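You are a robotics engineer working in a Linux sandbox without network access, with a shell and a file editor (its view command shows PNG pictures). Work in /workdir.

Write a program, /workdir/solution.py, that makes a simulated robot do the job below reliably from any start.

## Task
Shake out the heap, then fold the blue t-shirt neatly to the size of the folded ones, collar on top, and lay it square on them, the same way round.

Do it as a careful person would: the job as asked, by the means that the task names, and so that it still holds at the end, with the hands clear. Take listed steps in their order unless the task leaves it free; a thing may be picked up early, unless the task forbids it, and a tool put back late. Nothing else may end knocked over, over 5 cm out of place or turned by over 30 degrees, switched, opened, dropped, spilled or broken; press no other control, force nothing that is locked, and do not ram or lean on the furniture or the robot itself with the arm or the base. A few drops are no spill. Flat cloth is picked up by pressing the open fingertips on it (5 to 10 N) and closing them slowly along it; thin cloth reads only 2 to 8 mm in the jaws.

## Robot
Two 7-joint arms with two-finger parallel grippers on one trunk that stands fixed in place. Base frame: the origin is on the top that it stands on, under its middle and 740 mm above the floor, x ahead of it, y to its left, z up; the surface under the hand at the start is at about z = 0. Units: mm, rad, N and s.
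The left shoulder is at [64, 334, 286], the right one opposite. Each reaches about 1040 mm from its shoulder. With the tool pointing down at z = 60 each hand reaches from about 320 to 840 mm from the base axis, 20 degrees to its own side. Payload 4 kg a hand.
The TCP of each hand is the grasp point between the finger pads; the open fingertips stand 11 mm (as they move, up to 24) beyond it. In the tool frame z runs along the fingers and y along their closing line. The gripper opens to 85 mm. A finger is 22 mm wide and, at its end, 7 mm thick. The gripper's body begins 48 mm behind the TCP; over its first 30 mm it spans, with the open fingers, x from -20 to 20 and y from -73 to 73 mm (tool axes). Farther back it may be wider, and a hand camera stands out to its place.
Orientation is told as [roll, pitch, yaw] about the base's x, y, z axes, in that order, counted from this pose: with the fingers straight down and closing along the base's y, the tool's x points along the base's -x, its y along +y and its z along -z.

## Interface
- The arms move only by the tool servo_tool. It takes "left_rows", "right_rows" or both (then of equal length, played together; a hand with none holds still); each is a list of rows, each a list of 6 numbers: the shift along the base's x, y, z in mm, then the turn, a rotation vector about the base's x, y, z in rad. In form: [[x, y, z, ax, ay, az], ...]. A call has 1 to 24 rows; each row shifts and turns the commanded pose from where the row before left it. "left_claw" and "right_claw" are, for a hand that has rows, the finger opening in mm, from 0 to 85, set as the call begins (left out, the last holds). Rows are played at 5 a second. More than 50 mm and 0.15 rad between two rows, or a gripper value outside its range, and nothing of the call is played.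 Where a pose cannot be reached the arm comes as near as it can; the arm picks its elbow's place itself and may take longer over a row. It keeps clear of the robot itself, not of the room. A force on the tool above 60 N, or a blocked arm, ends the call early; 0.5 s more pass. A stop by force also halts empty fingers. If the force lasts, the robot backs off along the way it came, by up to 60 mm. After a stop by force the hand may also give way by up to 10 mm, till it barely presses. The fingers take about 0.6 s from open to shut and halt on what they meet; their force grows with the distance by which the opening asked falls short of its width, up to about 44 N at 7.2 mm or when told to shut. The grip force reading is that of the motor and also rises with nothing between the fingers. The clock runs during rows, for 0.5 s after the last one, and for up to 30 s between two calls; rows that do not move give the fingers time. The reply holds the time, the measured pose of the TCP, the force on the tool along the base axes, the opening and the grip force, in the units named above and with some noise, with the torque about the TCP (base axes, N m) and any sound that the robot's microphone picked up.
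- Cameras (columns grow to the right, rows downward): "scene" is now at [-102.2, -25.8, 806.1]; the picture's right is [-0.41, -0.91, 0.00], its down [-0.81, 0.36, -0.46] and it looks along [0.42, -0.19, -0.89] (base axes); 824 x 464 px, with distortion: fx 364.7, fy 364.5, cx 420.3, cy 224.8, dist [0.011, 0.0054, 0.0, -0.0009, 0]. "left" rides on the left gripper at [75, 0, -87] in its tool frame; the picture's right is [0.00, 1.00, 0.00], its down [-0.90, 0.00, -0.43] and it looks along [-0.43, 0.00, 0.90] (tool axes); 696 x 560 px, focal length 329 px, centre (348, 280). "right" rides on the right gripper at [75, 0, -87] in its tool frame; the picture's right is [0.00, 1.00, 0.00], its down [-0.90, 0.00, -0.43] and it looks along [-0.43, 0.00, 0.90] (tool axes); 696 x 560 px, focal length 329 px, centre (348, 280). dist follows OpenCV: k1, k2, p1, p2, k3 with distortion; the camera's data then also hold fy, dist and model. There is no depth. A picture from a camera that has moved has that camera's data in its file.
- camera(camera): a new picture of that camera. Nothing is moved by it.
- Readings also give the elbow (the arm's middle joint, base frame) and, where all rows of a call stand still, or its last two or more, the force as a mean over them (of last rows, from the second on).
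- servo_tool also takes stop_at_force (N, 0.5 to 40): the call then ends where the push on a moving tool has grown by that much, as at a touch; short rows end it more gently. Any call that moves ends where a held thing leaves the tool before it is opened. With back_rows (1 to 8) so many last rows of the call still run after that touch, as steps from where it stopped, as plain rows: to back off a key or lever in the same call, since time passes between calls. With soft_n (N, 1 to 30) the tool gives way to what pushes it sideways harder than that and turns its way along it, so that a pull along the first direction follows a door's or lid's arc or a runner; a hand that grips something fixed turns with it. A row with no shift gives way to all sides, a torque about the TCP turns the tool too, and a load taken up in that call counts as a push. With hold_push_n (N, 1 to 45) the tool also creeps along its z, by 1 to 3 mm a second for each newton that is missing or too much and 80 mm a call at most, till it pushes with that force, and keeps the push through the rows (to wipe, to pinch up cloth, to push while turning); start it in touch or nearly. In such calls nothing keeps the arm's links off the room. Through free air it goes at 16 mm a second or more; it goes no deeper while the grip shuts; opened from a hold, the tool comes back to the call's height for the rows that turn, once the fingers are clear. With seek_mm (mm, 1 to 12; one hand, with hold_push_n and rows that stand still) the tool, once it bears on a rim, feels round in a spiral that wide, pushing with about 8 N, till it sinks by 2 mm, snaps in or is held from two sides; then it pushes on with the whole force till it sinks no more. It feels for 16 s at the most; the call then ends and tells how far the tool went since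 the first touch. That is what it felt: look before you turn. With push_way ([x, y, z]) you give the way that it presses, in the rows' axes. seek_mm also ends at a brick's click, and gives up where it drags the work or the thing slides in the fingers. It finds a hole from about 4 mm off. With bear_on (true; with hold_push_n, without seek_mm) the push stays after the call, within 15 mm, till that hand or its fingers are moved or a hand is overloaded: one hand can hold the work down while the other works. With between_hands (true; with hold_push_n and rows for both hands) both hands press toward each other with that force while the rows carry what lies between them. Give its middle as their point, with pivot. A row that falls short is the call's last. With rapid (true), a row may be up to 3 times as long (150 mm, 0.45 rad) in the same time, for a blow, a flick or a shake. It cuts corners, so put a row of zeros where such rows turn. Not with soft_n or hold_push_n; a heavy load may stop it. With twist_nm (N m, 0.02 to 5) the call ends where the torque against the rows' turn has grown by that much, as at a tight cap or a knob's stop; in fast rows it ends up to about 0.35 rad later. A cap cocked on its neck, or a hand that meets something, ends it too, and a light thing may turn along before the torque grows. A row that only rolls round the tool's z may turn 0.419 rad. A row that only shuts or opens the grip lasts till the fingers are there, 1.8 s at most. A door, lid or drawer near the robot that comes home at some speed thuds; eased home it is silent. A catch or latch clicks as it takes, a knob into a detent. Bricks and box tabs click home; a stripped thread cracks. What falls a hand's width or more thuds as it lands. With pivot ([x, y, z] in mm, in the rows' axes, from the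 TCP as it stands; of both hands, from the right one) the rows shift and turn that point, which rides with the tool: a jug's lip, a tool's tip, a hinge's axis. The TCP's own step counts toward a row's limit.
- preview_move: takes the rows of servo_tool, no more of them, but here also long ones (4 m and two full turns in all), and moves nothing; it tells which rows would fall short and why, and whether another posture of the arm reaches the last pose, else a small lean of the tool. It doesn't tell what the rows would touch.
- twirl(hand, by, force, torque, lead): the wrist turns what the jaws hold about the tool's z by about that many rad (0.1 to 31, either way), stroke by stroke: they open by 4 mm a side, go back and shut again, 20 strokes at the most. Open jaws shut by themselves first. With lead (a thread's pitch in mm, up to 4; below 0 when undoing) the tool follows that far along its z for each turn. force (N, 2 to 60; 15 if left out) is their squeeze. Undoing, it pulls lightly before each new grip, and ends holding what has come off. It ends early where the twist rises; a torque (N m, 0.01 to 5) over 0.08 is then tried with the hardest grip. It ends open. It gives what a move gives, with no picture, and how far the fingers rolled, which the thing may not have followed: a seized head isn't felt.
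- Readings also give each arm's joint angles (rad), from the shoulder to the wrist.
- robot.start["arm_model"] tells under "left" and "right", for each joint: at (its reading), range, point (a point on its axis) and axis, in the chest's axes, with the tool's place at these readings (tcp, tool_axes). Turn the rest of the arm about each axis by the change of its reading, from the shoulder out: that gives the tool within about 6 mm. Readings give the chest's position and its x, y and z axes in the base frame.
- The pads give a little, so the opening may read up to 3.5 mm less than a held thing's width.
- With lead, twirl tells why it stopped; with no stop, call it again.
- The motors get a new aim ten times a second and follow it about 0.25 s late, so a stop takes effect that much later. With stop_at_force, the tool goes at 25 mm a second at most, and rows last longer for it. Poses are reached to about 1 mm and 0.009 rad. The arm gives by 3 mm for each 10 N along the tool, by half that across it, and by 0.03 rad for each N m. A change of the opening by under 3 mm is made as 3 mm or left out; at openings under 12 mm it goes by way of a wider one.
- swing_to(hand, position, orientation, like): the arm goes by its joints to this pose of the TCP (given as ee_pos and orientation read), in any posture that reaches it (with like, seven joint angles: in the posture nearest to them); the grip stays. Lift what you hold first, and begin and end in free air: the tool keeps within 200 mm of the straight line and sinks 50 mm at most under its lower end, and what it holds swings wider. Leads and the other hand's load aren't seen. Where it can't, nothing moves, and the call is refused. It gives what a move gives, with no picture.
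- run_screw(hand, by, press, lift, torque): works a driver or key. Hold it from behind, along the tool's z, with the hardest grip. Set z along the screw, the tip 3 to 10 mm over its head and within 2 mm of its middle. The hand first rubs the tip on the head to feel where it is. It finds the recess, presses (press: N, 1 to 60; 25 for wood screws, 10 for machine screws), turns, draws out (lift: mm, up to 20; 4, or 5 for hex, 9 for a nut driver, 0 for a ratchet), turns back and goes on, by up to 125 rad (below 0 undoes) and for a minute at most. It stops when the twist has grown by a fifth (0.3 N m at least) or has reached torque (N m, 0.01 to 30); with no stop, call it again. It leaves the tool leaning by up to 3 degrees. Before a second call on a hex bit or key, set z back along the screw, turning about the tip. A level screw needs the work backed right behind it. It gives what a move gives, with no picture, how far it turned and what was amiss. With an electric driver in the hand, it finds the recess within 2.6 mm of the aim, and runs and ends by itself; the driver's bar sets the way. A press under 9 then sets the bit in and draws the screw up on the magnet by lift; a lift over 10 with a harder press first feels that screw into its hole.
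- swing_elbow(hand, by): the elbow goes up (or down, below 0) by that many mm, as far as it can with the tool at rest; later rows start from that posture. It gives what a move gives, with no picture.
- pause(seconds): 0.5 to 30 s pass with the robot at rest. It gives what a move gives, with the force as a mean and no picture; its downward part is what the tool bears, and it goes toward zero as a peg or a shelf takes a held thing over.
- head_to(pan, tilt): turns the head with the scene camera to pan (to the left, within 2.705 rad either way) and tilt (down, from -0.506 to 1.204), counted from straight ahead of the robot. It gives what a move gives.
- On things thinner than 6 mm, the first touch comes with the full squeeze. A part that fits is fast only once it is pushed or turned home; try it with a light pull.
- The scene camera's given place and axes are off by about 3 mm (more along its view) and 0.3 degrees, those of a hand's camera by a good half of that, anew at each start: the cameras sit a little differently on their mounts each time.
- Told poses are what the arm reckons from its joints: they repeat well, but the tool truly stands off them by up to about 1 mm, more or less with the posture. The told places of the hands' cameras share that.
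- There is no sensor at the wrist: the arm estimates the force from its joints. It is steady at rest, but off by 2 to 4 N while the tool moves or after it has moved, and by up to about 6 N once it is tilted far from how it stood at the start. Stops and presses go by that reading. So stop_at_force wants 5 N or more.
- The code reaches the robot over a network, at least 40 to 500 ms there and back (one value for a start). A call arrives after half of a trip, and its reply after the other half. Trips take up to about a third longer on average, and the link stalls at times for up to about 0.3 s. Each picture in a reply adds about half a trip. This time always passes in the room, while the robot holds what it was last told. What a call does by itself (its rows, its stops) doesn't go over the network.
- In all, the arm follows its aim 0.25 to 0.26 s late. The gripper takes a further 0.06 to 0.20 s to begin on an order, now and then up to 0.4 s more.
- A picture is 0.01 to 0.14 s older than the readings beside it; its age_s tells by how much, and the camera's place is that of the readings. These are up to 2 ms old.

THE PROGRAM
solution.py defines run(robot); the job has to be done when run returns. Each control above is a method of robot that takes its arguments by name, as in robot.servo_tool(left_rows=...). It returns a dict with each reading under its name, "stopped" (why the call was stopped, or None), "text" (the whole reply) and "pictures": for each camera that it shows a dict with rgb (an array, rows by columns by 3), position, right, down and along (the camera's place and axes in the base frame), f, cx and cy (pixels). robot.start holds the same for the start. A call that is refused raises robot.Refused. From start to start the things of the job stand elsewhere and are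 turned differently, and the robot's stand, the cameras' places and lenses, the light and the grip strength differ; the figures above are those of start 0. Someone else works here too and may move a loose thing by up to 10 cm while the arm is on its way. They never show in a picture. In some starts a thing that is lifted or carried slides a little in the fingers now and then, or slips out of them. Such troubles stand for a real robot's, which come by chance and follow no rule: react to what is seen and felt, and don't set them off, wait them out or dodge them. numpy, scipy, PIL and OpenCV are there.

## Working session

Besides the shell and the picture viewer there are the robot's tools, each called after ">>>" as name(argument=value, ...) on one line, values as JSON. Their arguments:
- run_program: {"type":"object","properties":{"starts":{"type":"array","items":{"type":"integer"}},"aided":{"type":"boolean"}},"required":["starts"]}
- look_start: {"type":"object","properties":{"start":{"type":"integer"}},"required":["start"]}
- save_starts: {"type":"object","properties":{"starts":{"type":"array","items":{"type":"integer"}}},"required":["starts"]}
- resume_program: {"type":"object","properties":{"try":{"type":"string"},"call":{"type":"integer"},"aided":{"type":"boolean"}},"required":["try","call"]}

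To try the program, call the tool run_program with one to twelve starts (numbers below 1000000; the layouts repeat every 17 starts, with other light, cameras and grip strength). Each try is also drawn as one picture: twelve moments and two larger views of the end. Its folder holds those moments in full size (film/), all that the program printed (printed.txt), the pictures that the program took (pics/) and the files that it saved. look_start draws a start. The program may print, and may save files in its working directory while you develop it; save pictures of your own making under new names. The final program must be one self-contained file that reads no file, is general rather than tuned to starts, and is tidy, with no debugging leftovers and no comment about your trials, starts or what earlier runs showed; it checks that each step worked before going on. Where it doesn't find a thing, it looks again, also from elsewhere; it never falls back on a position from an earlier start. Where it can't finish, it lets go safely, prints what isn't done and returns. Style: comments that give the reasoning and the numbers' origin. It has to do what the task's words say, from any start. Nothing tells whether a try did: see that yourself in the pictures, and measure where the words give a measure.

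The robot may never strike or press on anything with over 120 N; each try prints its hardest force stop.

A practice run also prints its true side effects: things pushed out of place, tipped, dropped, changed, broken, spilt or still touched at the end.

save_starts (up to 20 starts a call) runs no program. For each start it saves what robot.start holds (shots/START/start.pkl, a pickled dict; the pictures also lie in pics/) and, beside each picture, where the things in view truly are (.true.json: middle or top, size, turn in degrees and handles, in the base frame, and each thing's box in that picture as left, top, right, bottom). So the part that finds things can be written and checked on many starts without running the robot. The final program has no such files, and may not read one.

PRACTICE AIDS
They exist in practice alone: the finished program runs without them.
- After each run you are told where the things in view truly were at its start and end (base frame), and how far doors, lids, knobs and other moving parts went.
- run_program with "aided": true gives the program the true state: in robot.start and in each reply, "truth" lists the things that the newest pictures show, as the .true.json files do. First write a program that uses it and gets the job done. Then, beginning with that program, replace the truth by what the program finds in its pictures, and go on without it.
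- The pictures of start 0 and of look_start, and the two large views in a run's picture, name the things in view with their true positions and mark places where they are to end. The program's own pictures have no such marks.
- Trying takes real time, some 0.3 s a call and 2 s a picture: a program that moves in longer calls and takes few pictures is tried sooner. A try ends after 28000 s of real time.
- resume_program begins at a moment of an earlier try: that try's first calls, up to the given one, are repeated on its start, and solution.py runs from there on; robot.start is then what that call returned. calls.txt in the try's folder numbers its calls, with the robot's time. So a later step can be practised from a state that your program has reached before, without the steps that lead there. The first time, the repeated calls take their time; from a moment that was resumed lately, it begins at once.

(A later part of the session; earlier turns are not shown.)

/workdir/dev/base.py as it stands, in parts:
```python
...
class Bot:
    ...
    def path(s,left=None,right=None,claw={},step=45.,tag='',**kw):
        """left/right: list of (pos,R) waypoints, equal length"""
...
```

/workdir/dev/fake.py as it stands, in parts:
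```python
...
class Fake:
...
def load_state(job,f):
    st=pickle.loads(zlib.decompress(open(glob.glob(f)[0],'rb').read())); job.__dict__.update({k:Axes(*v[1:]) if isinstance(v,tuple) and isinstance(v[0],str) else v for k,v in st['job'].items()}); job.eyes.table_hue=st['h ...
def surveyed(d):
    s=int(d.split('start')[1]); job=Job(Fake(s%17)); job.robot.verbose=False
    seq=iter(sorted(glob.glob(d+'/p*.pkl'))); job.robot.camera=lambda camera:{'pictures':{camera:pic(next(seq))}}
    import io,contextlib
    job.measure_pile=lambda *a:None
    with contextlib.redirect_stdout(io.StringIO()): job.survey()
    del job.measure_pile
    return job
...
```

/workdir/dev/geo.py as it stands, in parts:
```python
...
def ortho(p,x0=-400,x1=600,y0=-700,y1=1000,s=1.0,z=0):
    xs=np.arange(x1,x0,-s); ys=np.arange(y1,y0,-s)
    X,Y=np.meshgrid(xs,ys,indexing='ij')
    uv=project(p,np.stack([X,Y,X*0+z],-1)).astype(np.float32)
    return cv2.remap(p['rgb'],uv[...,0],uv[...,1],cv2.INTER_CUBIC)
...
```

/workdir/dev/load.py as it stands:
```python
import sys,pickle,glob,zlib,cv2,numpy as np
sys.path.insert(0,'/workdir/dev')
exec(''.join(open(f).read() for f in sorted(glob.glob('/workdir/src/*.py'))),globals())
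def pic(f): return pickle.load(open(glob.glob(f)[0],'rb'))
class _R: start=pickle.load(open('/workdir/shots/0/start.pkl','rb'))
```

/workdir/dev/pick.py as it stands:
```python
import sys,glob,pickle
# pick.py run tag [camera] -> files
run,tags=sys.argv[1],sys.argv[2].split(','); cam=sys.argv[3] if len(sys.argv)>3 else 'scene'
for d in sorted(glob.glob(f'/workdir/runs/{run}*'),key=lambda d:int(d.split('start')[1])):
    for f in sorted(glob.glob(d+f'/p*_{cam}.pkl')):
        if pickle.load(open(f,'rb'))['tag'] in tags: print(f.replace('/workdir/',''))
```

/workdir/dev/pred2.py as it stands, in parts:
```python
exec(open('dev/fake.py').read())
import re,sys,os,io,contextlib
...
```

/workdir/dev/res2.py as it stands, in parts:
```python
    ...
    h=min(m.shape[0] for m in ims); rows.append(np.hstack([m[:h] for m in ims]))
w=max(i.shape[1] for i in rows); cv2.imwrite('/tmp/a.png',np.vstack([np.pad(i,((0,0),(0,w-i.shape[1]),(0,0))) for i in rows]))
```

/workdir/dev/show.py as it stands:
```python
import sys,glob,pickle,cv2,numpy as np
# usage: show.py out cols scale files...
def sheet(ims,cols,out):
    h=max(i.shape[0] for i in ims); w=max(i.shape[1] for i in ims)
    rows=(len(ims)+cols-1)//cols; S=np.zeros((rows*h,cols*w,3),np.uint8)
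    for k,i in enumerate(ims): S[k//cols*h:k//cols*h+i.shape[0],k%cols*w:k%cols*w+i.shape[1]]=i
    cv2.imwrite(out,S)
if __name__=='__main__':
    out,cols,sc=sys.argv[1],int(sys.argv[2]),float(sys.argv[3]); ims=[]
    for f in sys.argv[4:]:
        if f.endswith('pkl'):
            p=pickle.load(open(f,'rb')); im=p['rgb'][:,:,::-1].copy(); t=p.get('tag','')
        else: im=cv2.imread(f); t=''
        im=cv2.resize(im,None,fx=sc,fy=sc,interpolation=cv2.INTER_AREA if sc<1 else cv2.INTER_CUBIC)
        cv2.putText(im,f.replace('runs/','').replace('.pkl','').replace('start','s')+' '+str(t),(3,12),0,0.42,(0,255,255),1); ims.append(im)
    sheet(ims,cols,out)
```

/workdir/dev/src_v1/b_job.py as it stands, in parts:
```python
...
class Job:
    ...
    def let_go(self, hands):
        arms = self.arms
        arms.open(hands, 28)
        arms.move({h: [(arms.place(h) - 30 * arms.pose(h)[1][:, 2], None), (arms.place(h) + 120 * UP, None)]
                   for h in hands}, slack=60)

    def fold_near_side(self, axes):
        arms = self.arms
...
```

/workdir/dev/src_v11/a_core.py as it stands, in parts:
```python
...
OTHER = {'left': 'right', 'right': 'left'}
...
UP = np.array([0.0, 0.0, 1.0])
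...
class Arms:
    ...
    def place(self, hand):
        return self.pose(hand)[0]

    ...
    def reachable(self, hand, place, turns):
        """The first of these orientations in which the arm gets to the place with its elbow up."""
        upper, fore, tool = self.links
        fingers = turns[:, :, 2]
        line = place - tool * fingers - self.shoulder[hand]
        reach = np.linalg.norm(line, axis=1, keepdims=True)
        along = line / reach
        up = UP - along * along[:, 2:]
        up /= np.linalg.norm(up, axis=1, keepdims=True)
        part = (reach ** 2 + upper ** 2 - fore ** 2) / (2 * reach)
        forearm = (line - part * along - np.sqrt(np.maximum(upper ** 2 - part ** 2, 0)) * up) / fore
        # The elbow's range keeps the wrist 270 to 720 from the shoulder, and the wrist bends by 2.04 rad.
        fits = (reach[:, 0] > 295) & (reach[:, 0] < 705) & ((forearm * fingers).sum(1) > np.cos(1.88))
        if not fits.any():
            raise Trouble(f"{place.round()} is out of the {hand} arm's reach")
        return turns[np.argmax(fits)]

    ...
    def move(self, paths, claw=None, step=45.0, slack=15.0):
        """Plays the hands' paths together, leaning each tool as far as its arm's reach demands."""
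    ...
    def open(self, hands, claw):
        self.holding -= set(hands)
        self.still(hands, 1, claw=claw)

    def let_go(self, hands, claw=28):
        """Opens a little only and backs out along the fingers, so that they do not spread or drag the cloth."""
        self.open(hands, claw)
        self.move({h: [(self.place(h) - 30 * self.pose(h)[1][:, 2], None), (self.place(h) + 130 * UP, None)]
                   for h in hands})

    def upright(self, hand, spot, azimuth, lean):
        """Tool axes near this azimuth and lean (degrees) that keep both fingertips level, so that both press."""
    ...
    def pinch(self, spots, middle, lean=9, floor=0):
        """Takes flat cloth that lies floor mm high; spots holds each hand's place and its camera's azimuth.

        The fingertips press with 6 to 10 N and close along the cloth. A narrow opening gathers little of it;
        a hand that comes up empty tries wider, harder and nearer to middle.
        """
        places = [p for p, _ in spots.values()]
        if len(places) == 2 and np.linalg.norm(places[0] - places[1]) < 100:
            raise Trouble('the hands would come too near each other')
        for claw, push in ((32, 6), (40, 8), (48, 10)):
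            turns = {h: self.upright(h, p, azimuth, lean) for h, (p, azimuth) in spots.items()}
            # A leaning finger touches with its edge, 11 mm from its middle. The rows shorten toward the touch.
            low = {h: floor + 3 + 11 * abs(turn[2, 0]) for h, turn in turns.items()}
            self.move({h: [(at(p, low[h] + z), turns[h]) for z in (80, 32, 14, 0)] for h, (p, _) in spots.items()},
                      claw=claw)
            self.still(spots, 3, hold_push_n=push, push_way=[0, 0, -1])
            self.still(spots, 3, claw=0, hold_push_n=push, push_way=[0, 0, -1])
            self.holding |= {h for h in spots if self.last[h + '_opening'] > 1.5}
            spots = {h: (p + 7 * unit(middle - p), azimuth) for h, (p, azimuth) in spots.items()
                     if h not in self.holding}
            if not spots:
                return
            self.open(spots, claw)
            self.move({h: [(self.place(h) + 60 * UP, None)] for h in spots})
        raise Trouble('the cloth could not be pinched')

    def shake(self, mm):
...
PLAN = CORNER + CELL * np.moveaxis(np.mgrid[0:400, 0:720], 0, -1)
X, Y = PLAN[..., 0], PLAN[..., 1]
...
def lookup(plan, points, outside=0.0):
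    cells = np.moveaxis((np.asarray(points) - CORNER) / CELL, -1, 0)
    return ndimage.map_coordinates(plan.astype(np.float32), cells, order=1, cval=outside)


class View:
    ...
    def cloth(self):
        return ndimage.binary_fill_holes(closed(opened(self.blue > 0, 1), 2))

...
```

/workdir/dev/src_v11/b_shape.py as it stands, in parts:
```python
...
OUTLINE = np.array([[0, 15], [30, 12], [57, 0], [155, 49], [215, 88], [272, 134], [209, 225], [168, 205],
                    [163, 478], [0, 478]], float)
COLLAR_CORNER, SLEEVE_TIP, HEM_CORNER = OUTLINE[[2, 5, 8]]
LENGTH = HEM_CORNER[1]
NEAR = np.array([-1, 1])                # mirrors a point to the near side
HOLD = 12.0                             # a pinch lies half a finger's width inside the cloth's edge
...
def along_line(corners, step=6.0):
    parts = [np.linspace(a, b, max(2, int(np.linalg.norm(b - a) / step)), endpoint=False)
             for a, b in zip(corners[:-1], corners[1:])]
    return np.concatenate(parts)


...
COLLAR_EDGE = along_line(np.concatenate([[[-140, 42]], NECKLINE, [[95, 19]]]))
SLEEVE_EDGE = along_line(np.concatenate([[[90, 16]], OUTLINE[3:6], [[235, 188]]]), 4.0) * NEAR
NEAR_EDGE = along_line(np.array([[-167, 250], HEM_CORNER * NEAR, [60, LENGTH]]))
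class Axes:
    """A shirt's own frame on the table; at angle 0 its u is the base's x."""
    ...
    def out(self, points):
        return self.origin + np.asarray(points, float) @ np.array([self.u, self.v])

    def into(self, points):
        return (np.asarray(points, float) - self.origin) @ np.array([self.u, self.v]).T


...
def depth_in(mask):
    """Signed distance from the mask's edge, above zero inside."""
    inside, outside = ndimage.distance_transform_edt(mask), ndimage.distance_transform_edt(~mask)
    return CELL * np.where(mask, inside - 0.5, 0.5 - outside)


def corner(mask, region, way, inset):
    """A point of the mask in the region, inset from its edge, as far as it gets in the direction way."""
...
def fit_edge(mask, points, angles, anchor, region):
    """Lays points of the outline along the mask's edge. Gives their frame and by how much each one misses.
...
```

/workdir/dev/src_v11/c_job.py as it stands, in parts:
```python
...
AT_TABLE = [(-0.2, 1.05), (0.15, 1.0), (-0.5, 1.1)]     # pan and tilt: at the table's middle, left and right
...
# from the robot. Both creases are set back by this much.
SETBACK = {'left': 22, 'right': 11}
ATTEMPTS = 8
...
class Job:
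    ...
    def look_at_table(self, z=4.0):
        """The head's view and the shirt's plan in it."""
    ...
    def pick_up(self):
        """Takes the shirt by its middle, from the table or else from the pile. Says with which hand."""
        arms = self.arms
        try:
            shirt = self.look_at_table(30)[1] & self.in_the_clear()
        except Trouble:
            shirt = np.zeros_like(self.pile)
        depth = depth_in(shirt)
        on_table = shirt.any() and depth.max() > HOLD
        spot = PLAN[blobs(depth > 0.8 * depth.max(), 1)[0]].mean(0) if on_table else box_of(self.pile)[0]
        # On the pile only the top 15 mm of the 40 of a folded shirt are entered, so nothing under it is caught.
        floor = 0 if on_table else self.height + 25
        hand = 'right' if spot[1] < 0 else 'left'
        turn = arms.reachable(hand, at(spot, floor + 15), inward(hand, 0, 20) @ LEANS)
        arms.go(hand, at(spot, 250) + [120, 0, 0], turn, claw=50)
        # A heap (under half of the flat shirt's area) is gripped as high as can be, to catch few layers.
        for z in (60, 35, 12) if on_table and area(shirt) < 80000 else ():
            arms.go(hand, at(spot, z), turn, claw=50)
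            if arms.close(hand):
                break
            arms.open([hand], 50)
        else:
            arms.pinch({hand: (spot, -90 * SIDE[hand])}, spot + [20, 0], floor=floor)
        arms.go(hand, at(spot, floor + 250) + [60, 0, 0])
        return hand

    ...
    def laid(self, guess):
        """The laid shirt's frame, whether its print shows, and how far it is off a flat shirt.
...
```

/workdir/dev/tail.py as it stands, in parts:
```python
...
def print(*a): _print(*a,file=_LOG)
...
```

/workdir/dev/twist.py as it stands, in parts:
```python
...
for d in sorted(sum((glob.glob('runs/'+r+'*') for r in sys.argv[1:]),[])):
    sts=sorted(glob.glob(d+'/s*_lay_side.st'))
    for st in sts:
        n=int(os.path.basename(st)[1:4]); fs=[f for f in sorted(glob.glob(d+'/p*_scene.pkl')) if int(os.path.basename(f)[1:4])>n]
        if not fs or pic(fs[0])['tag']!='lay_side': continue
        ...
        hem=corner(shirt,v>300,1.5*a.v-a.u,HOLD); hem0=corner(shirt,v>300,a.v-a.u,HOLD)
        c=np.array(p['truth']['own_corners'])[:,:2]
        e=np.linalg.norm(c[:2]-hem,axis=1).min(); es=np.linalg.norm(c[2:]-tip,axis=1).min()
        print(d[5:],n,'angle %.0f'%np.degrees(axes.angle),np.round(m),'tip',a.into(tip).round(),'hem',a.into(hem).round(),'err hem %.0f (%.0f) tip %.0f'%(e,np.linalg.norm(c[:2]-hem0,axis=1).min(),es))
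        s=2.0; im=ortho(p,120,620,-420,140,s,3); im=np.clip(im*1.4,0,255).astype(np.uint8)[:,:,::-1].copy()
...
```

```bash
cd /workdir && python3 - <<'EOF'
import re
def sub(f,a,b,n=1):
    s=open(f).read(); assert s.count(a)==n,(a,s.count(a)); open(f,'w').write(s.replace(a,b))
A,B,C='src/a_core.py','src/b_shape.py','src/c_job.py'
# 1
sub(A,"""                   for h in hands})

    def upright""","""                   for h in hands}, slack=60)

    def upright""")
# 2
sub(A,"""        fits = (reach[:, 0] > 295) & (reach[:, 0] < 705) & ((forearm * fingers).sum(1) > np.cos(1.88))
""","""        fits = (reach[:, 0] > 295) & (reach[:, 0] < 705) & ((forearm * fingers).sum(1) > np.cos(1.88))
        # The wrist and the other arm's shoulder are each about 70 in radius.
        fits &= np.linalg.norm(place - tool * fingers - self.shoulder[OTHER[hand]], axis=1) > 145
""")
# 3
sub(A,"""        The fingertips press with 6 to 10 N and close along the cloth. A narrow opening gathers little of it;
        a hand that comes up empty tries wider, harder and nearer to middle.
""","""        The fingertips press with 6 to 10 N and close along the cloth. A narrow opening gathers little of it;
        a hand that comes up empty tries wider, harder, deeper and nearer to middle.
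""")
sub(A,"""            self.move({h: [(self.place(h) + 60 * UP, None)] for h in spots})
        raise""","""            self.move({h: [(self.place(h) + 60 * UP, None)] for h in spots})
            floor = max(floor - 5, 0)
        raise""")
sub(C,"""        # On the pile only the top 15 mm of the 40 of a folded shirt are entered, so nothing under it is caught.
        floor = 0 if on_table else self.height + 25
""","""        # Pressed cloth is still 8 mm thick, so fingers that stay above that catch nothing of the pile under it.
        floor = 0 if on_table else self.height + 16
""")
# 5
sub(C,"SETBACK = {'left': 22, 'right': 11}","SETBACK = {'left': 18, 'right': 11}")
EOF
grep -n "hold_push" -r runs/039_start113/log.txt | head -20; sed -n '/check over/,$p' runs/039_start113/log.txt | cut -c1-220 | head -80
```

```text
126:#53 servo_tool t 113.2 real 667 {'hold_push_n': 6, 'push_way': [0, 0, -1]} 3 
128:#54 servo_tool t 119.3 real 718 {'hold_push_n': 6, 'push_way': [0, 0, -1], 'left_claw': 0} 3 
228:#93 servo_tool t 197.4 real 1246 {'hold_push_n': 6, 'push_way': [0, 0, -1]} 3 
230:#94 servo_tool t 199.6 real 1260 {'hold_push_n': 6, 'push_way': [0, 0, -1], 'left_claw': 0} 3 
276:#110 servo_tool t 230.0 real 1450 {'hold_push_n': 6, 'push_way': [0, 0, -1]} 3 
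279:#111 servo_tool t 231.8 real 1465 {'hold_push_n': 6, 'push_way': [0, 0, -1], 'left_claw': 0, 'right_claw': 0} 3 
351:#135 servo_tool t 282.2 real 1752 {'hold_push_n': 6, 'push_way': [0, 0, -1]} 3 
354:#136 servo_tool t 284.8 real 1772 {'hold_push_n': 6, 'push_way': [0, 0, -1], 'left_claw': 0, 'right_claw': 0} 3 
426:#160 servo_tool t 335.5 real 2087 {'hold_push_n': 6, 'push_way': [0, 0, -1]} 3 
429:#161 servo_tool t 341.7 real 2127 {'hold_push_n': 6, 'push_way': [0, 0, -1], 'left_claw': 0, 'right_claw': 0} 3 
475:#176 servo_tool t 371.3 real 2268 {'hold_push_n': 6, 'push_way': [0, 0, -1]} 3 
478:#177 servo_tool t 377.5 real 2304 {'hold_push_n': 6, 'push_way': [0, 0, -1], 'left_claw': 0, 'right_claw': 0} 3 
546:#198 servo_tool t 413.7 real 2462 {'hold_push_n': 6, 'push_way': [0, 0, -1]} 3 
549:#199 servo_tool t 419.9 real 2499 {'hold_push_n': 6, 'push_way': [0, 0, -1], 'left_claw': 0, 'right_claw': 0} 3 
580:#207 servo_tool t 439.6 real 2548 {'hold_push_n': 6, 'push_way': [0, 0, -1]} 3 
583:#208 servo_tool t 445.8 real 2582 {'hold_push_n': 6, 'push_way': [0, 0, -1], 'left_claw': 0, 'right_claw': 0} 3 
627:#224 servo_tool t 479.2 real 2659 {'hold_push_n': 6, 'push_way': [0, 0, -1]} 3 
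630:#225 servo_tool t 485.4 real 2707 {'hold_push_n': 6, 'push_way': [0, 0, -1], 'left_claw': 0, 'right_claw': 0} 3 
691:#249 servo_tool t 535.9 real 2831 {'hold_push_n': 6, 'push_way': [0, 0, -1]} 3 
693:#250 servo_tool t 541.8 real 2861 {'hold_push_n': 6, 'push_way': [0, 0, -1], 'left_claw': 0} 3 
check over [29.7 25.2 11.5  6.7] print off [-17.7 -21.3] 8100.0
This attempt is given up: the shirt overhangs the pile.
== put_down @235 []
#236 servo_tool t 520.7 real 2813 {} 2 
      l [469.8, 338.3, 352.9] F [-1.5, -2.55, 1.62] op 28.4 0.1 [-0.6, 0.3, -0.5, 1.4, -0.2, 1.5, 1.7]
      r [470.3, -488.1, 352.3] F [1.05, 0.45, -3.86] op 28.4 0.0 [-0.8, 0.5, -0.4, 1.2, -0.1, 1.6, 2.0]
#237 servo_tool t 521.9 real 2814 {'left_claw': 50, 'right_claw': 50} 1 
      l [469.8, 338.3, 352.8] F [-1.5, -2.56, 1.64] op 50.5 0.1 [-0.6, 0.3, -0.5, 1.4, -0.2, 1.5, 1.7]
      r [470.3, -488.1, 352.3] F [1.06, 0.43, -3.86] op 50.5 0.0 [-0.8, 0.5, -0.4, 1.2, -0.1, 1.6, 2.0]
#238 servo_tool t 522.9 real 2815 {} 1 
      l [469.8, 338.3, 352.8] F [-1.5, -2.7, 1.7] op 50.5 0.1 [-0.6, 0.3, -0.5, 1.4, -0.2, 1.5, 1.7]
#239 servo_tool t 523.8 real 2815 {} 1 
      r [470.3, -488.1, 352.3] F [1.1, 0.4, -4.0] op 50.5 0.0 [-0.8, 0.5, -0.4, 1.2, -0.1, 1.6, 2.0]
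#240 swing_to t 524.8 real 2816 {'hand': 'left', 'position': [470.0, 338.21, 352.55], 'orientation': [0.0, 0.35, 1.57], 'like': [-0.5, 0.5, -0.5, 1.5, -0.3, 1.3, 1.6]} 0 
      l [469.8, 338.3, 352.8] F [-1.5, -2.7, 1.7] op 50.5 0.1 [-0.6, 0.3, -0.5, 1.4, -0.2, 1.5, 1.7]
#241 swing_to t 525.8 real 2816 {'hand': 'right', 'position': [470.0, -488.21, 352.55], 'orientation': [0.0, 0.35, -1.57], 'like': [-0.5, 0.5, -0.5, 1.5, -0.3, 1.3, 1.6]} 0 
      r [470.3, -488.1, 352.3] F [1.0, 0.5, -3.8] op 50.5 0.1 [-0.8, 0.5, -0.4, 1.2, -0.1, 1.6, 2.0]
== open_out @241 []
== pick_up @241 []
#242 camera t None real 2817 {'camera': 'scene'} 0 
      truth [[239.0, 199.0, 24.0], [297.0, 419.0, 35.0], [278.0, 340.0, 58.0], [269.0, 305.0, 64.0]] [225.0, 303.0, 32.0] 0.33 80.0
#243 head_to t 527.8 real 2818 {'pan': 0.15, 'tilt': 1.0} 0 
#244 camera t None real 2819 {'camera': 'scene'} 0 
      truth [[239.0, 199.0, 24.0], [297.0, 419.0, 35.0], [278.0, 340.0, 58.0], [269.0, 305.0, 64.0]] [225.0, 303.0, 32.0] 0.33 80.0
#245 head_to t 530.0 real 2820 {'pan': -0.5, 'tilt': 1.1} 0 
#246 camera t None real 2821 {'camera': 'scene'} 0 
      truth [[239.0, 199.0, 24.0], [297.0, 419.0, 35.0], [278.0, 340.0, 58.0], [269.0, 305.0, 64.0]] [225.0, 303.0, 32.0] 0.33 80.0
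#247 servo_tool t 532.0 real 2822 {'left_claw': 50} 4 
      l [483.9, 314.4, 272.8] F [-1.2, -1.2, 1.6] op 50.5 0.1 [-0.2, 0.6, -0.4, 1.2, 0.2, 1.7, 1.4]
#248 servo_tool t 534.6 real 2825 {'left_claw': 32} 8 
      l [355.9, 317.6, 87.0] F [-1.6, -1.5, 2.5] op 32.5 0.1 [-0.5, 0.4, -0.5, 2.3, 0.1, 0.5, 1.6]
#249 servo_tool t 535.9 real 2831 {'hold_push_n': 6, 'push_way': [0, 0, -1]} 3 
      l [355.8, 317.8, 85.1] F [-1.03, -0.76, 2.42] op 32.5 0.1 [-0.5, 0.4, -0.5, 2.3, 0.1, 0.5, 1.6]
#250 servo_tool t 541.8 real 2861 {'hold_push_n': 6, 'push_way': [0, 0, -1], 'left_claw': 0} 3 
      l [355.7, 318.4, 72.6] F [-2.08, -1.2, 4.5] op 0.0 20.5 [-0.5, 0.5, -0.4, 2.3, 0.1, 0.4, 1.5]
#251 servo_tool t 543.1 real 2868 {'left_claw': 32} 1 
      l [355.8, 318.4, 72.8] F [-1.45, -0.78, 4.08] op 31.6 0.0 [-0.5, 0.5, -0.4, 2.3, 0.1, 0.4, 1.5]
#252 servo_tool t 544.3 real 2874 {} 2 
      l [355.2, 317.7, 132.8] F [-0.4, -0.3, 0.9] op 31.9 0.0 [-0.6, 0.3, -0.6, 2.2, 0.0, 0.6, 1.6]
#253 servo_tool t 546.1 real 2875 {'left_claw': 40} 5 
      l [362.6, 317.2, 86.8] F [0.3, 0.0, 3.1] op 40.0 0.2 [-0.5, 0.5, -0.5, 2.3, 0.1, 0.5, 1.5]
#254 servo_tool t 547.5 real 2878 {'hold_push_n': 8, 'push_way': [0, 0, -1]} 3 
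      l [362.9, 317.6, 84.1] F [-0.11, -0.52, 2.73] op 40.0 0.0 [-0.5, 0.5, -0.5, 2.3, 0.1, 0.5, 1.5]
#255 servo_tool t 549.3 real 2884 {'hold_push_n': 8, 'push_way': [0, 0, -1], 'left_claw': 0} 3 
      l [362.8, 317.6, 80.5] F [-1.43, -0.84, 3.25] op 0.0 20.1 [-0.5, 0.5, -0.5, 2.3, 0.1, 0.5, 1.5]
#256 servo_tool t 550.6 real 2888 {'left_claw': 40} 1 
      l [362.9, 317.6, 80.6] F [-2.08, -1.12, 3.39] op 40.0 0.1 [-0.5, 0.5, -0.5, 2.3, 0.1, 0.5, 1.5]
#257 servo_tool t 551.8 real 2889 {} 2 
      l [362.9, 317.1, 141.7] F [-0.5, -0.5, 0.9] op 40.0 0.0 [-0.6, 0.3, -0.6, 2.2, 0.0, 0.7, 1.6]
#258 servo_tool t 553.6 real 2890 {'left_claw': 48} 5 
      l [370.3, 318.1, 88.0] F [-0.3, -1.8, 2.2] op 48.1 0.0 [-0.5, 0.5, -0.5, 2.2, 0.1, 0.5, 1.5]
#259 servo_tool t 555.0 real 2893 {'hold_push_n': 10, 'push_way': [0, 0, -1]} 3 
      l [369.5, 318.3, 82.3] F [-0.67, -1.16, 1.28] op 48.1 0.0 [-0.5, 0.5, -0.5, 2.2, 0.1, 0.5, 1.5]
#260 servo_tool t 557.0 real 2899 {'hold_push_n': 10, 'push_way': [0, 0, -1], 'left_claw': 0} 3 
      l [369.9, 318.3, 76.3] F [0.39, -1.28, 2.61] op 0.0 20.2 [-0.5, 0.5, -0.5, 2.3, 0.1, 0.5, 1.5]
#261 servo_tool t 558.5 real 2906 {'left_claw': 48} 1 
      l [369.8, 318.4, 76.4] F [0.53, -0.67, 3.23] op 48.4 0.0 [-0.5, 0.5, -0.5, 2.3, 0.1, 0.5, 1.5]
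#262 servo_tool t 559.7 real 2912 {} 2 
      l [369.6, 318.5, 136.8] F [0.7, -0.9, 1.5] op 48.7 0.1 [-0.6, 0.3, -0.6, 2.2, 0.0, 0.7, 1.6]
This attempt is given up: the cloth could not be pinched.
== put_down @262 []
#263 servo_tool t 560.9 real 2913 {} 2 
      l [369.5, 318.3, 136.3] F [1.21, -1.18, 2.01] op 48.4 0.1 [-0.6, 0.3, -0.6, 2.2, 0.0, 0.7, 1.6]
      r [470.0, -488.2, 352.3] F [1.63, 2.0, -3.6] op 50.5 0.0 [-0.8, 0.5, -0.4, 1.2, -0.1, 1.6, 2.0]
#264 servo_tool t 561.9 real 2914 {'left_claw': 50, 'right_claw': 50} 1 
      l [369.5, 318.4, 136.3] F [1.23, -1.19, 2.01] op 48.4 0.1 [-0.6, 0.3, -0.6, 2.2, 0.0, 0.7, 1.6]
      r [470.0, -488.2, 352.2] F [1.64, 2.02, -3.61] op 50.5 0.1 [-0.8, 0.5, -0.4, 1.2, -0.1, 1.6, 2.0]
#265 servo_tool t 563.5 real 2914 {} 4 
      l [368.9, 317.9, 273.7] F [-0.2, -1.1, 0.8] op 48.7 0.1 [-0.7, 0.1, -0.6, 1.9, -0.1, 1.2, 1.7]
#266 servo_tool t 564.5 real 2915 {} 1 
      r [470.0, -488.2, 351.8] F [1.8, 1.4, -3.0] op 50.5 0.0 [-0.8, 0.5, -0.4, 1.2, -0.1, 1.6, 2.0]
#267 swing_to t 566.7 real 2916 {'hand': 'left', 'position': [470.0, 338.21, 352.55], 'orientation': [0.0, 0.35, 1.57], 'like': [-0.5, 0.5, -0.5, 1.5, -0.3, 1.3, 1.6]} 0 
      l [469.4, 338.6, 352.3] F [-0.6, -3.2, 2.5] op 48.4 0.0 [-0.7, 0.3, -0.6, 1.4, -0.2, 1.5, 1.7]
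#268 swing_to t 567.7 real 2917 {'hand': 'right', 'position': [470.0, -488.21, 352.55], 'orientation': [0.0, 0.35, -1.57], 'like': [-0.5, 0.5, -0.5, 1.5, -0.3, 1.3, 1.6]} 0 
      r [470.1, -488.2, 352.2] F [1.5, 1.7, -2.1] op 50.5 0.2 [-0.8, 0.5, -0.4, 1.2, -0.1, 1.6, 2.0]
== open_out @268 []
== pick_up @268 []
#269 head_to t 569.1 real 2918 {'pan': -0.2, 'tilt': 1.05} 0 
#270 camera t None real 2919 {'camera': 'scene'} 0 
      truth [[239.0, 199.0, 24.0], [297.0, 419.0, 35.0], [277.0, 340.0, 58.0], [269.0, 305.0, 64.0]] [225.0, 303.0, 31.0] 0.33 79.0
```

```bash
cd /workdir && cat > dev/twist2.py <<'EOF'
exec(open('dev/fake.py').read())
import re,sys,io,contextlib,os
from geo import ortho
tiles=[]
TOP=np.r_[COLLAR_EDGE,along_line(OUTLINE[3:6],6.0)*NEAR]
for d in sorted(sum((glob.glob('runs/'+r+'*') for r in sys.argv[1:]),[])):
    sts=sorted(glob.glob(d+'/s*_lay_side.st'))
    for st in sts:
        n=int(os.path.basename(st)[1:4]); fs=[f for f in sorted(glob.glob(d+'/p*_scene.pkl')) if int(os.path.basename(f)[1:4])>n]
        if not fs or pic(fs[0])['tag']!='lay_side': continue
        p=pic(fs[0]); r=Fake(int(d.split('start')[1])%17); job=Job(r); load_state(job,st); job.eyes.head=AT_TABLE[0]
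        r.camera=lambda camera:{'pictures':{camera:p}}
        collar=min(Y[job.pile].min()-10,job.right+LENGTH+45); foot=np.clip(job.far-360,165,200)
        guess=Axes([foot+230,collar-15],0)
        with contextlib.redirect_stdout(io.StringIO()):
            try: axes,front,m=job.laid(guess)
            except Trouble: continue
        if max(m[:2])<30: continue
        view,shirt=job.look_at_table(); shirt&=Y>job.right+2
        depth=depth_in(shirt)
        near=np.linalg.norm(PLAN-guess.out(COLLAR_CORNER*NEAR),axis=2)<70
        try: a,_=fit_edge(shirt,COLLAR_EDGE,np.arange(-16,29,4),COLLAR_CORNER*NEAR,near)
        except Trouble: a=guess
        mc=np.percentile(np.abs(lookup(depth,a.out(COLLAR_EDGE),-99)),85)
        ms=np.percentile(np.abs(lookup(depth,a.out(SLEEVE_EDGE),-99)),85)
        mn=np.percentile(np.abs(lookup(depth,a.out(NEAR_EDGE),-99)),85)
        v=a.into(PLAN)[...,1]
        tip=corner(shirt,v<229,-a.u-0.3*a.v,3)
        hem=corner(shirt,v>300,1.5*a.v-a.u,HOLD); hem0=corner(shirt,v>300,a.v-a.u,HOLD)
        c=np.array(p['truth']['own_corners'])[:,:2]
        e=np.linalg.norm(c[:2]-hem,axis=1).min(); es=np.linalg.norm(c[2:]-tip,axis=1).min()
        print(len(tiles),d[5:],n,'angle %.0f'%np.degrees(axes.angle),np.round(m),'| top',guess.into(a.origin).round(),'%.0f deg'%np.degrees(a.angle),'collar %.0f sleeve %.0f near %.0f'%(mc,ms,mn),'tip',a.into(tip).round(),'hem',a.into(hem).round(),'err hem %.0f (%.0f) tip %.0f'%(e,np.linalg.norm(c[:2]-hem0,axis=1).min(),es))
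        s=2.0; im=ortho(p,120,620,-420,140,s,3); im=np.clip(im*1.4,0,255).astype(np.uint8)[:,:,::-1].copy()
        px=lambda q:(int((140-q[1])/s),int((620-q[0])/s))
        for q in a.out(COLLAR_EDGE): cv2.circle(im,px(q),1,(0,255,255),-1)
        for q in (tip,hem): cv2.circle(im,px(q),4,(0,0,255),-1)
        for q in c: cv2.circle(im,px(q),2,(255,0,255),-1)
        cv2.putText(im,'%d: %s %d'%(len(tiles),d[5:].replace('start',''),n),(2,240),0,0.45,(0,0,0),1); tiles.append(im)
from show import sheet
sheet(tiles,7,'/tmp/a.png')
EOF
python3 dev/twist2.py 037 038 039
```

```text
0 037_start86 60 angle 10 [ 1. 50.  0.] | top [10. 13.] -4 deg collar 12 sleeve 15 near 66 tip [-245.  141.] hem [-72. 452.] err hem 14 (14) tip 14
1 037_start88 60 angle -18 [31.  9.  0.] | top [-2.  5.] -0 deg collar 1 sleeve 6 near 30 tip [-255.  136.] hem [-125.  428.] err hem 15 (29) tip 22
2 037_start88 76 angle -4 [ 7. 49.  3.] | top [10.  6.] 4 deg collar 3 sleeve 7 near 46 tip [-257.  137.] hem [-141.  449.] err hem 15 (20) tip 24
3 037_start91 60 angle 12 [11. 40.  0.] | top [ 5. 10.] -2 deg collar 3 sleeve 11 near 75 tip [-255.  128.] hem [-56. 451.] err hem 28 (28) tip 9
4 037_start92 60 angle 8 [138. 125.   0.] | top [0. 0.] 0 deg collar 83 sleeve 37 near 76 tip [-255.  206.] hem [-170.  444.] err hem 310 (316) tip 151
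5 037_start92 144 angle 24 [ 8. 77. 15.] | top [10.  2.] -2 deg collar 2 sleeve 6 near 88 tip [-257.  137.] hem [-54. 413.] err hem 34 (38) tip 10
6 037_start93 60 angle 10 [11. 42.  0.] | top [-9. 15.] 3 deg collar 6 sleeve 10 near 52 tip [-256.  134.] hem [-80. 441.] err hem 17 (24) tip 14
7 037_start94 60 angle 15 [ 61. 111.   0.] | top [57. 22.] -3 deg collar 17 sleeve 9 near 129 tip [-270.  152.] hem [-31. 380.] err hem 24 (24) tip 9
8 037_start94 115 angle 5 [21. 45. 13.] | top [29.  9.] -7 deg collar 7 sleeve 24 near 80 tip [-240.  156.] hem [-48. 429.] err hem 28 (39) tip 4
9 037_start94 131 angle -9 [ 9. 39.  0.] | top [ 1. 17.] 7 deg collar 16 sleeve 22 near 51 tip [-247.  159.] hem [-158.  399.] err hem 24 (42) tip 8
10 037_start94 152 angle -16 [ 9. 37.  0.] | top [ 44. -29.] -1 deg collar 13 sleeve 31 near 37 tip [-231.  155.] hem [-145.  415.] err hem 31 (37) tip 6
11 037_start95 112 angle 9 [19. 35.  0.] | top [-6. 32.] 5 deg collar 1 sleeve 7 near 45 tip [-256.  132.] hem [-104.  426.] err hem 36 (37) tip 11
12 037_start96 60 angle 4 [108. 140.   0.] | top [16. 49.] 4 deg collar 17 sleeve 6 near 140 tip [-268.  139.] hem [-58. 334.] err hem 22 (22) tip 11
13 037_start96 172 angle 16 [ 4. 41. 23.] | top [19. 12.] -1 deg collar 12 sleeve 5 near 46 tip [-265.  126.] hem [-89. 459.] err hem 20 (20) tip 11
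14 038_start100 192 angle 13 [22. 40.  0.] | top [-3. 43.] 4 deg collar 3 sleeve 15 near 68 tip [-250.  130.] hem [-78. 443.] err hem 9 (9) tip 14
15 038_start101 60 angle 26 [ 3. 67. 35.] | top [12. -2.] -5 deg collar 4 sleeve 10 near 91 tip [-250.  137.] hem [-36. 438.] err hem 19 (20) tip 10
16 038_start102 108 angle 30 [11. 49. 14.] | top [-3. 38.] 6 deg collar 2 sleeve 10 near 79 tip [-253.  132.] hem [-41. 450.] err hem 13 (17) tip 5
17 038_start104 199 angle 11 [ 9. 68.  0.] | top [19. 41.] -1 deg collar 3 sleeve 26 near 64 tip [-235.  152.] hem [-70. 430.] err hem 19 (35) tip 11
18 038_start105 60 angle 3 [128. 139.   0.] | top [-11.  77.] -9 deg collar 21 sleeve 61 near 107 tip [-189.  124.] hem [-100.  356.] err hem 308 (314) tip 133
19 038_start105 127 angle -0 [ 5. 36. 11.] | top [10. 42.] 5 deg collar 3 sleeve 23 near 37 tip [-240.  132.] hem [-140.  427.] err hem 14 (16) tip 11
20 038_start106 87 angle 9 [ 2. 37.  9.] | top [-5. 45.] 6 deg collar 2 sleeve 10 near 31 tip [-255.  134.] hem [-130.  436.] err hem 15 (15) tip 13
21 038_start107 65 angle 33 [ 17. 115.   0.] | top [ 1. 17.] 9 deg collar 10 sleeve 11 near 86 tip [-273.  121.] hem [-82. 394.] err hem 16 (16) tip 10
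22 038_start107 110 angle 6 [ 2. 37.  3.] | top [25.  1.] -4 deg collar 9 sleeve 12 near 55 tip [-252.  145.] hem [-82. 469.] err hem 8 (8) tip 9
23 038_start98 60 angle 39 [16. 90. 55.] | top [9. 2.] -2 deg collar 3 sleeve 9 near 124 tip [-254.  131.] hem [-15. 407.] err hem 16 (19) tip 5
24 038_start98 69 angle 31 [23. 99. 18.] | top [11.  1.] -3 deg collar 2 sleeve 6 near 121 tip [-253.  139.] hem [-21. 401.] err hem 15 (18) tip 3
25 038_start98 85 angle -15 [ 52. 100.   0.] | top [0. 0.] 0 deg collar 93 sleeve 133 near 137 tip [-125.  170.] hem [ 10. 398.] err hem 134 (101) tip 52
26 038_start98 130 angle 32 [ 12. 102.   3.] | top [ 9. 14.] 1 deg collar 2 sleeve 14 near 125 tip [-247.  140.] hem [-21. 405.] err hem 16 (18) tip 11
27 038_start98 174 angle 19 [20. 61. 10.] | top [14.  6.] 4 deg collar 8 sleeve 11 near 55 tip [-270.  116.] hem [-88. 425.] err hem 18 (41) tip 8
28 038_start98 194 angle -6 [ 6. 34.  1.] | top [-49.  22.] 14 deg collar 7 sleeve 32 near 41 tip [-217.  103.] hem [-182.  401.] err hem 20 (25) tip 36
29 038_start98 203 angle 6 [ 6. 39.  0.] | top [-41.  24.] 11 deg collar 5 sleeve 22 near 41 tip [-230.  131.] hem [-167.  408.] err hem 22 (26) tip 19
30 038_start98 224 angle -0 [ 6. 36. 25.] | top [ 29. -11.] 5 deg collar 9 sleeve 33 near 40 tip [-233.  109.] hem [-185.  434.] err hem 47 (48) tip 7
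31 038_start98 245 angle -16 [11. 44.  0.] | top [ 4. 16.] -2 deg collar 7 sleeve 32 near 65 tip [-242.  171.] hem [-139.  385.] err hem 56 (57) tip 3
32 039_start109 65 angle 40 [ 13. 110.  66.] | top [28. 41.] 7 deg collar 9 sleeve 19 near 98 tip [-251.  122.] hem [-64. 389.] err hem 14 (15) tip 30
33 039_start109 74 angle 20 [ 30. 109.  17.] | top [28. 38.] 3 deg collar 4 sleeve 10 near 100 tip [-254.  138.] hem [-49. 401.] err hem 16 (19) tip 29
34 039_start111 60 angle 20 [ 31. 111.   0.] | top [ 6. 31.] 10 deg collar 7 sleeve 12 near 92 tip [-264.  118.] hem [-106.  373.] err hem 23 (23) tip 9
35 039_start111 100 angle 15 [89. 71.  0.] | top [15.  9.] -4 deg collar 3 sleeve 14 near 58 tip [-246.  145.] hem [-102.  406.] err hem 44 (58) tip 6
36 039_start111 140 angle 33 [12. 59. 57.] | top [12. 16.] 8 deg collar 6 sleeve 15 near 51 tip [-249.  126.] hem [-93. 454.] err hem 11 (11) tip 7
37 039_start111 149 angle 42 [15. 79. 77.] | top [-1. 22.] 10 deg collar 7 sleeve 58 near 83 tip [-191.   82.] hem [-48. 427.] err hem 19 (25) tip 46
38 039_start111 170 angle -11 [ 14. 110.  81.] | top [62. 14.] 16 deg collar 8 sleeve 18 near 78 tip [-289.  224.] hem [-37. 445.] err hem 27 (10) tip 18
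39 039_start111 183 angle -11 [ 10. 108.  81.] | top [64. 17.] 17 deg collar 9 sleeve 17 near 75 tip [-293.  225.] hem [-42. 452.] err hem 26 (25) tip 19
40 039_start111 225 angle 2 [63. 65.  0.] | top [ 82. -12.] -23 deg collar 9 sleeve 133 near 53 tip [-113.   32.] hem [-167.  377.] err hem 357 (347) tip 345
41 039_start111 293 angle -2 [23. 65.  0.] | top [48. 39.] -1 deg collar 10 sleeve 17 near 77 tip [-239.  145.] hem [-126.  382.] err hem 22 (23) tip 20
42 039_start112 60 angle 7 [ 8. 31.  0.] | top [ 8. 13.] 1 deg collar 2 sleeve 7 near 58 tip [-256.  135.] hem [-74. 451.] err hem 5 (5) tip 11
43 039_start113 60 angle 25 [ 12. 104.   0.] | top [31. 30.] -0 deg collar 15 sleeve 8 near 109 tip [-264.  136.] hem [-49. 384.] err hem 15 (25) tip 8
44 039_start113 116 angle -4 [ 2. 36. 42.] | top [-10.  20.] 7 deg collar 8 sleeve 50 near 48 tip [-214.   56.] hem [-210.  411.] err hem 12 (12) tip 37
45 039_start113 125 angle -4 [ 2. 38. 26.] | top [-5. 23.] 6 deg collar 10 sleeve 28 near 46 tip [-232.   68.] hem [-207.  412.] err hem 13 (13) tip 24
46 039_start118 60 angle 13 [ 39. 117.   0.] | top [12. 15.] -0 deg collar 2 sleeve 7 near 139 tip [-258.  134.] hem [-27. 360.] err hem 29 (43) tip 5
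47 039_start119 267 angle 10 [14. 75. 64.] | top [-39.  70.] -36 deg collar 18 sleeve 154 near 186 tip [-112.   27.] hem [  1. 324.] err hem 387 (387) tip 11
48 039_start119 276 angle 22 [13. 92. 64.] | top [0. 0.] 0 deg collar 92 sleeve 43 near 69 tip [-249.  223.] hem [-156.  463.] err hem 295 (298) tip 191
49 039_start119 292 angle 13 [  5. 173.  82.] | top [-48.  58.] 7 deg collar 21 sleeve 48 near 166 tip [-194.   46.] hem [ 84. 352.] err hem 265 (193) tip 305
50 039_start119 301 angle 13 [  9. 174.  82.] | top [47. 26.] 6 deg collar 28 sleeve 62 near 130 tip [-295.   54.] hem [-274.  318.] err hem 7 (5) tip 291
```

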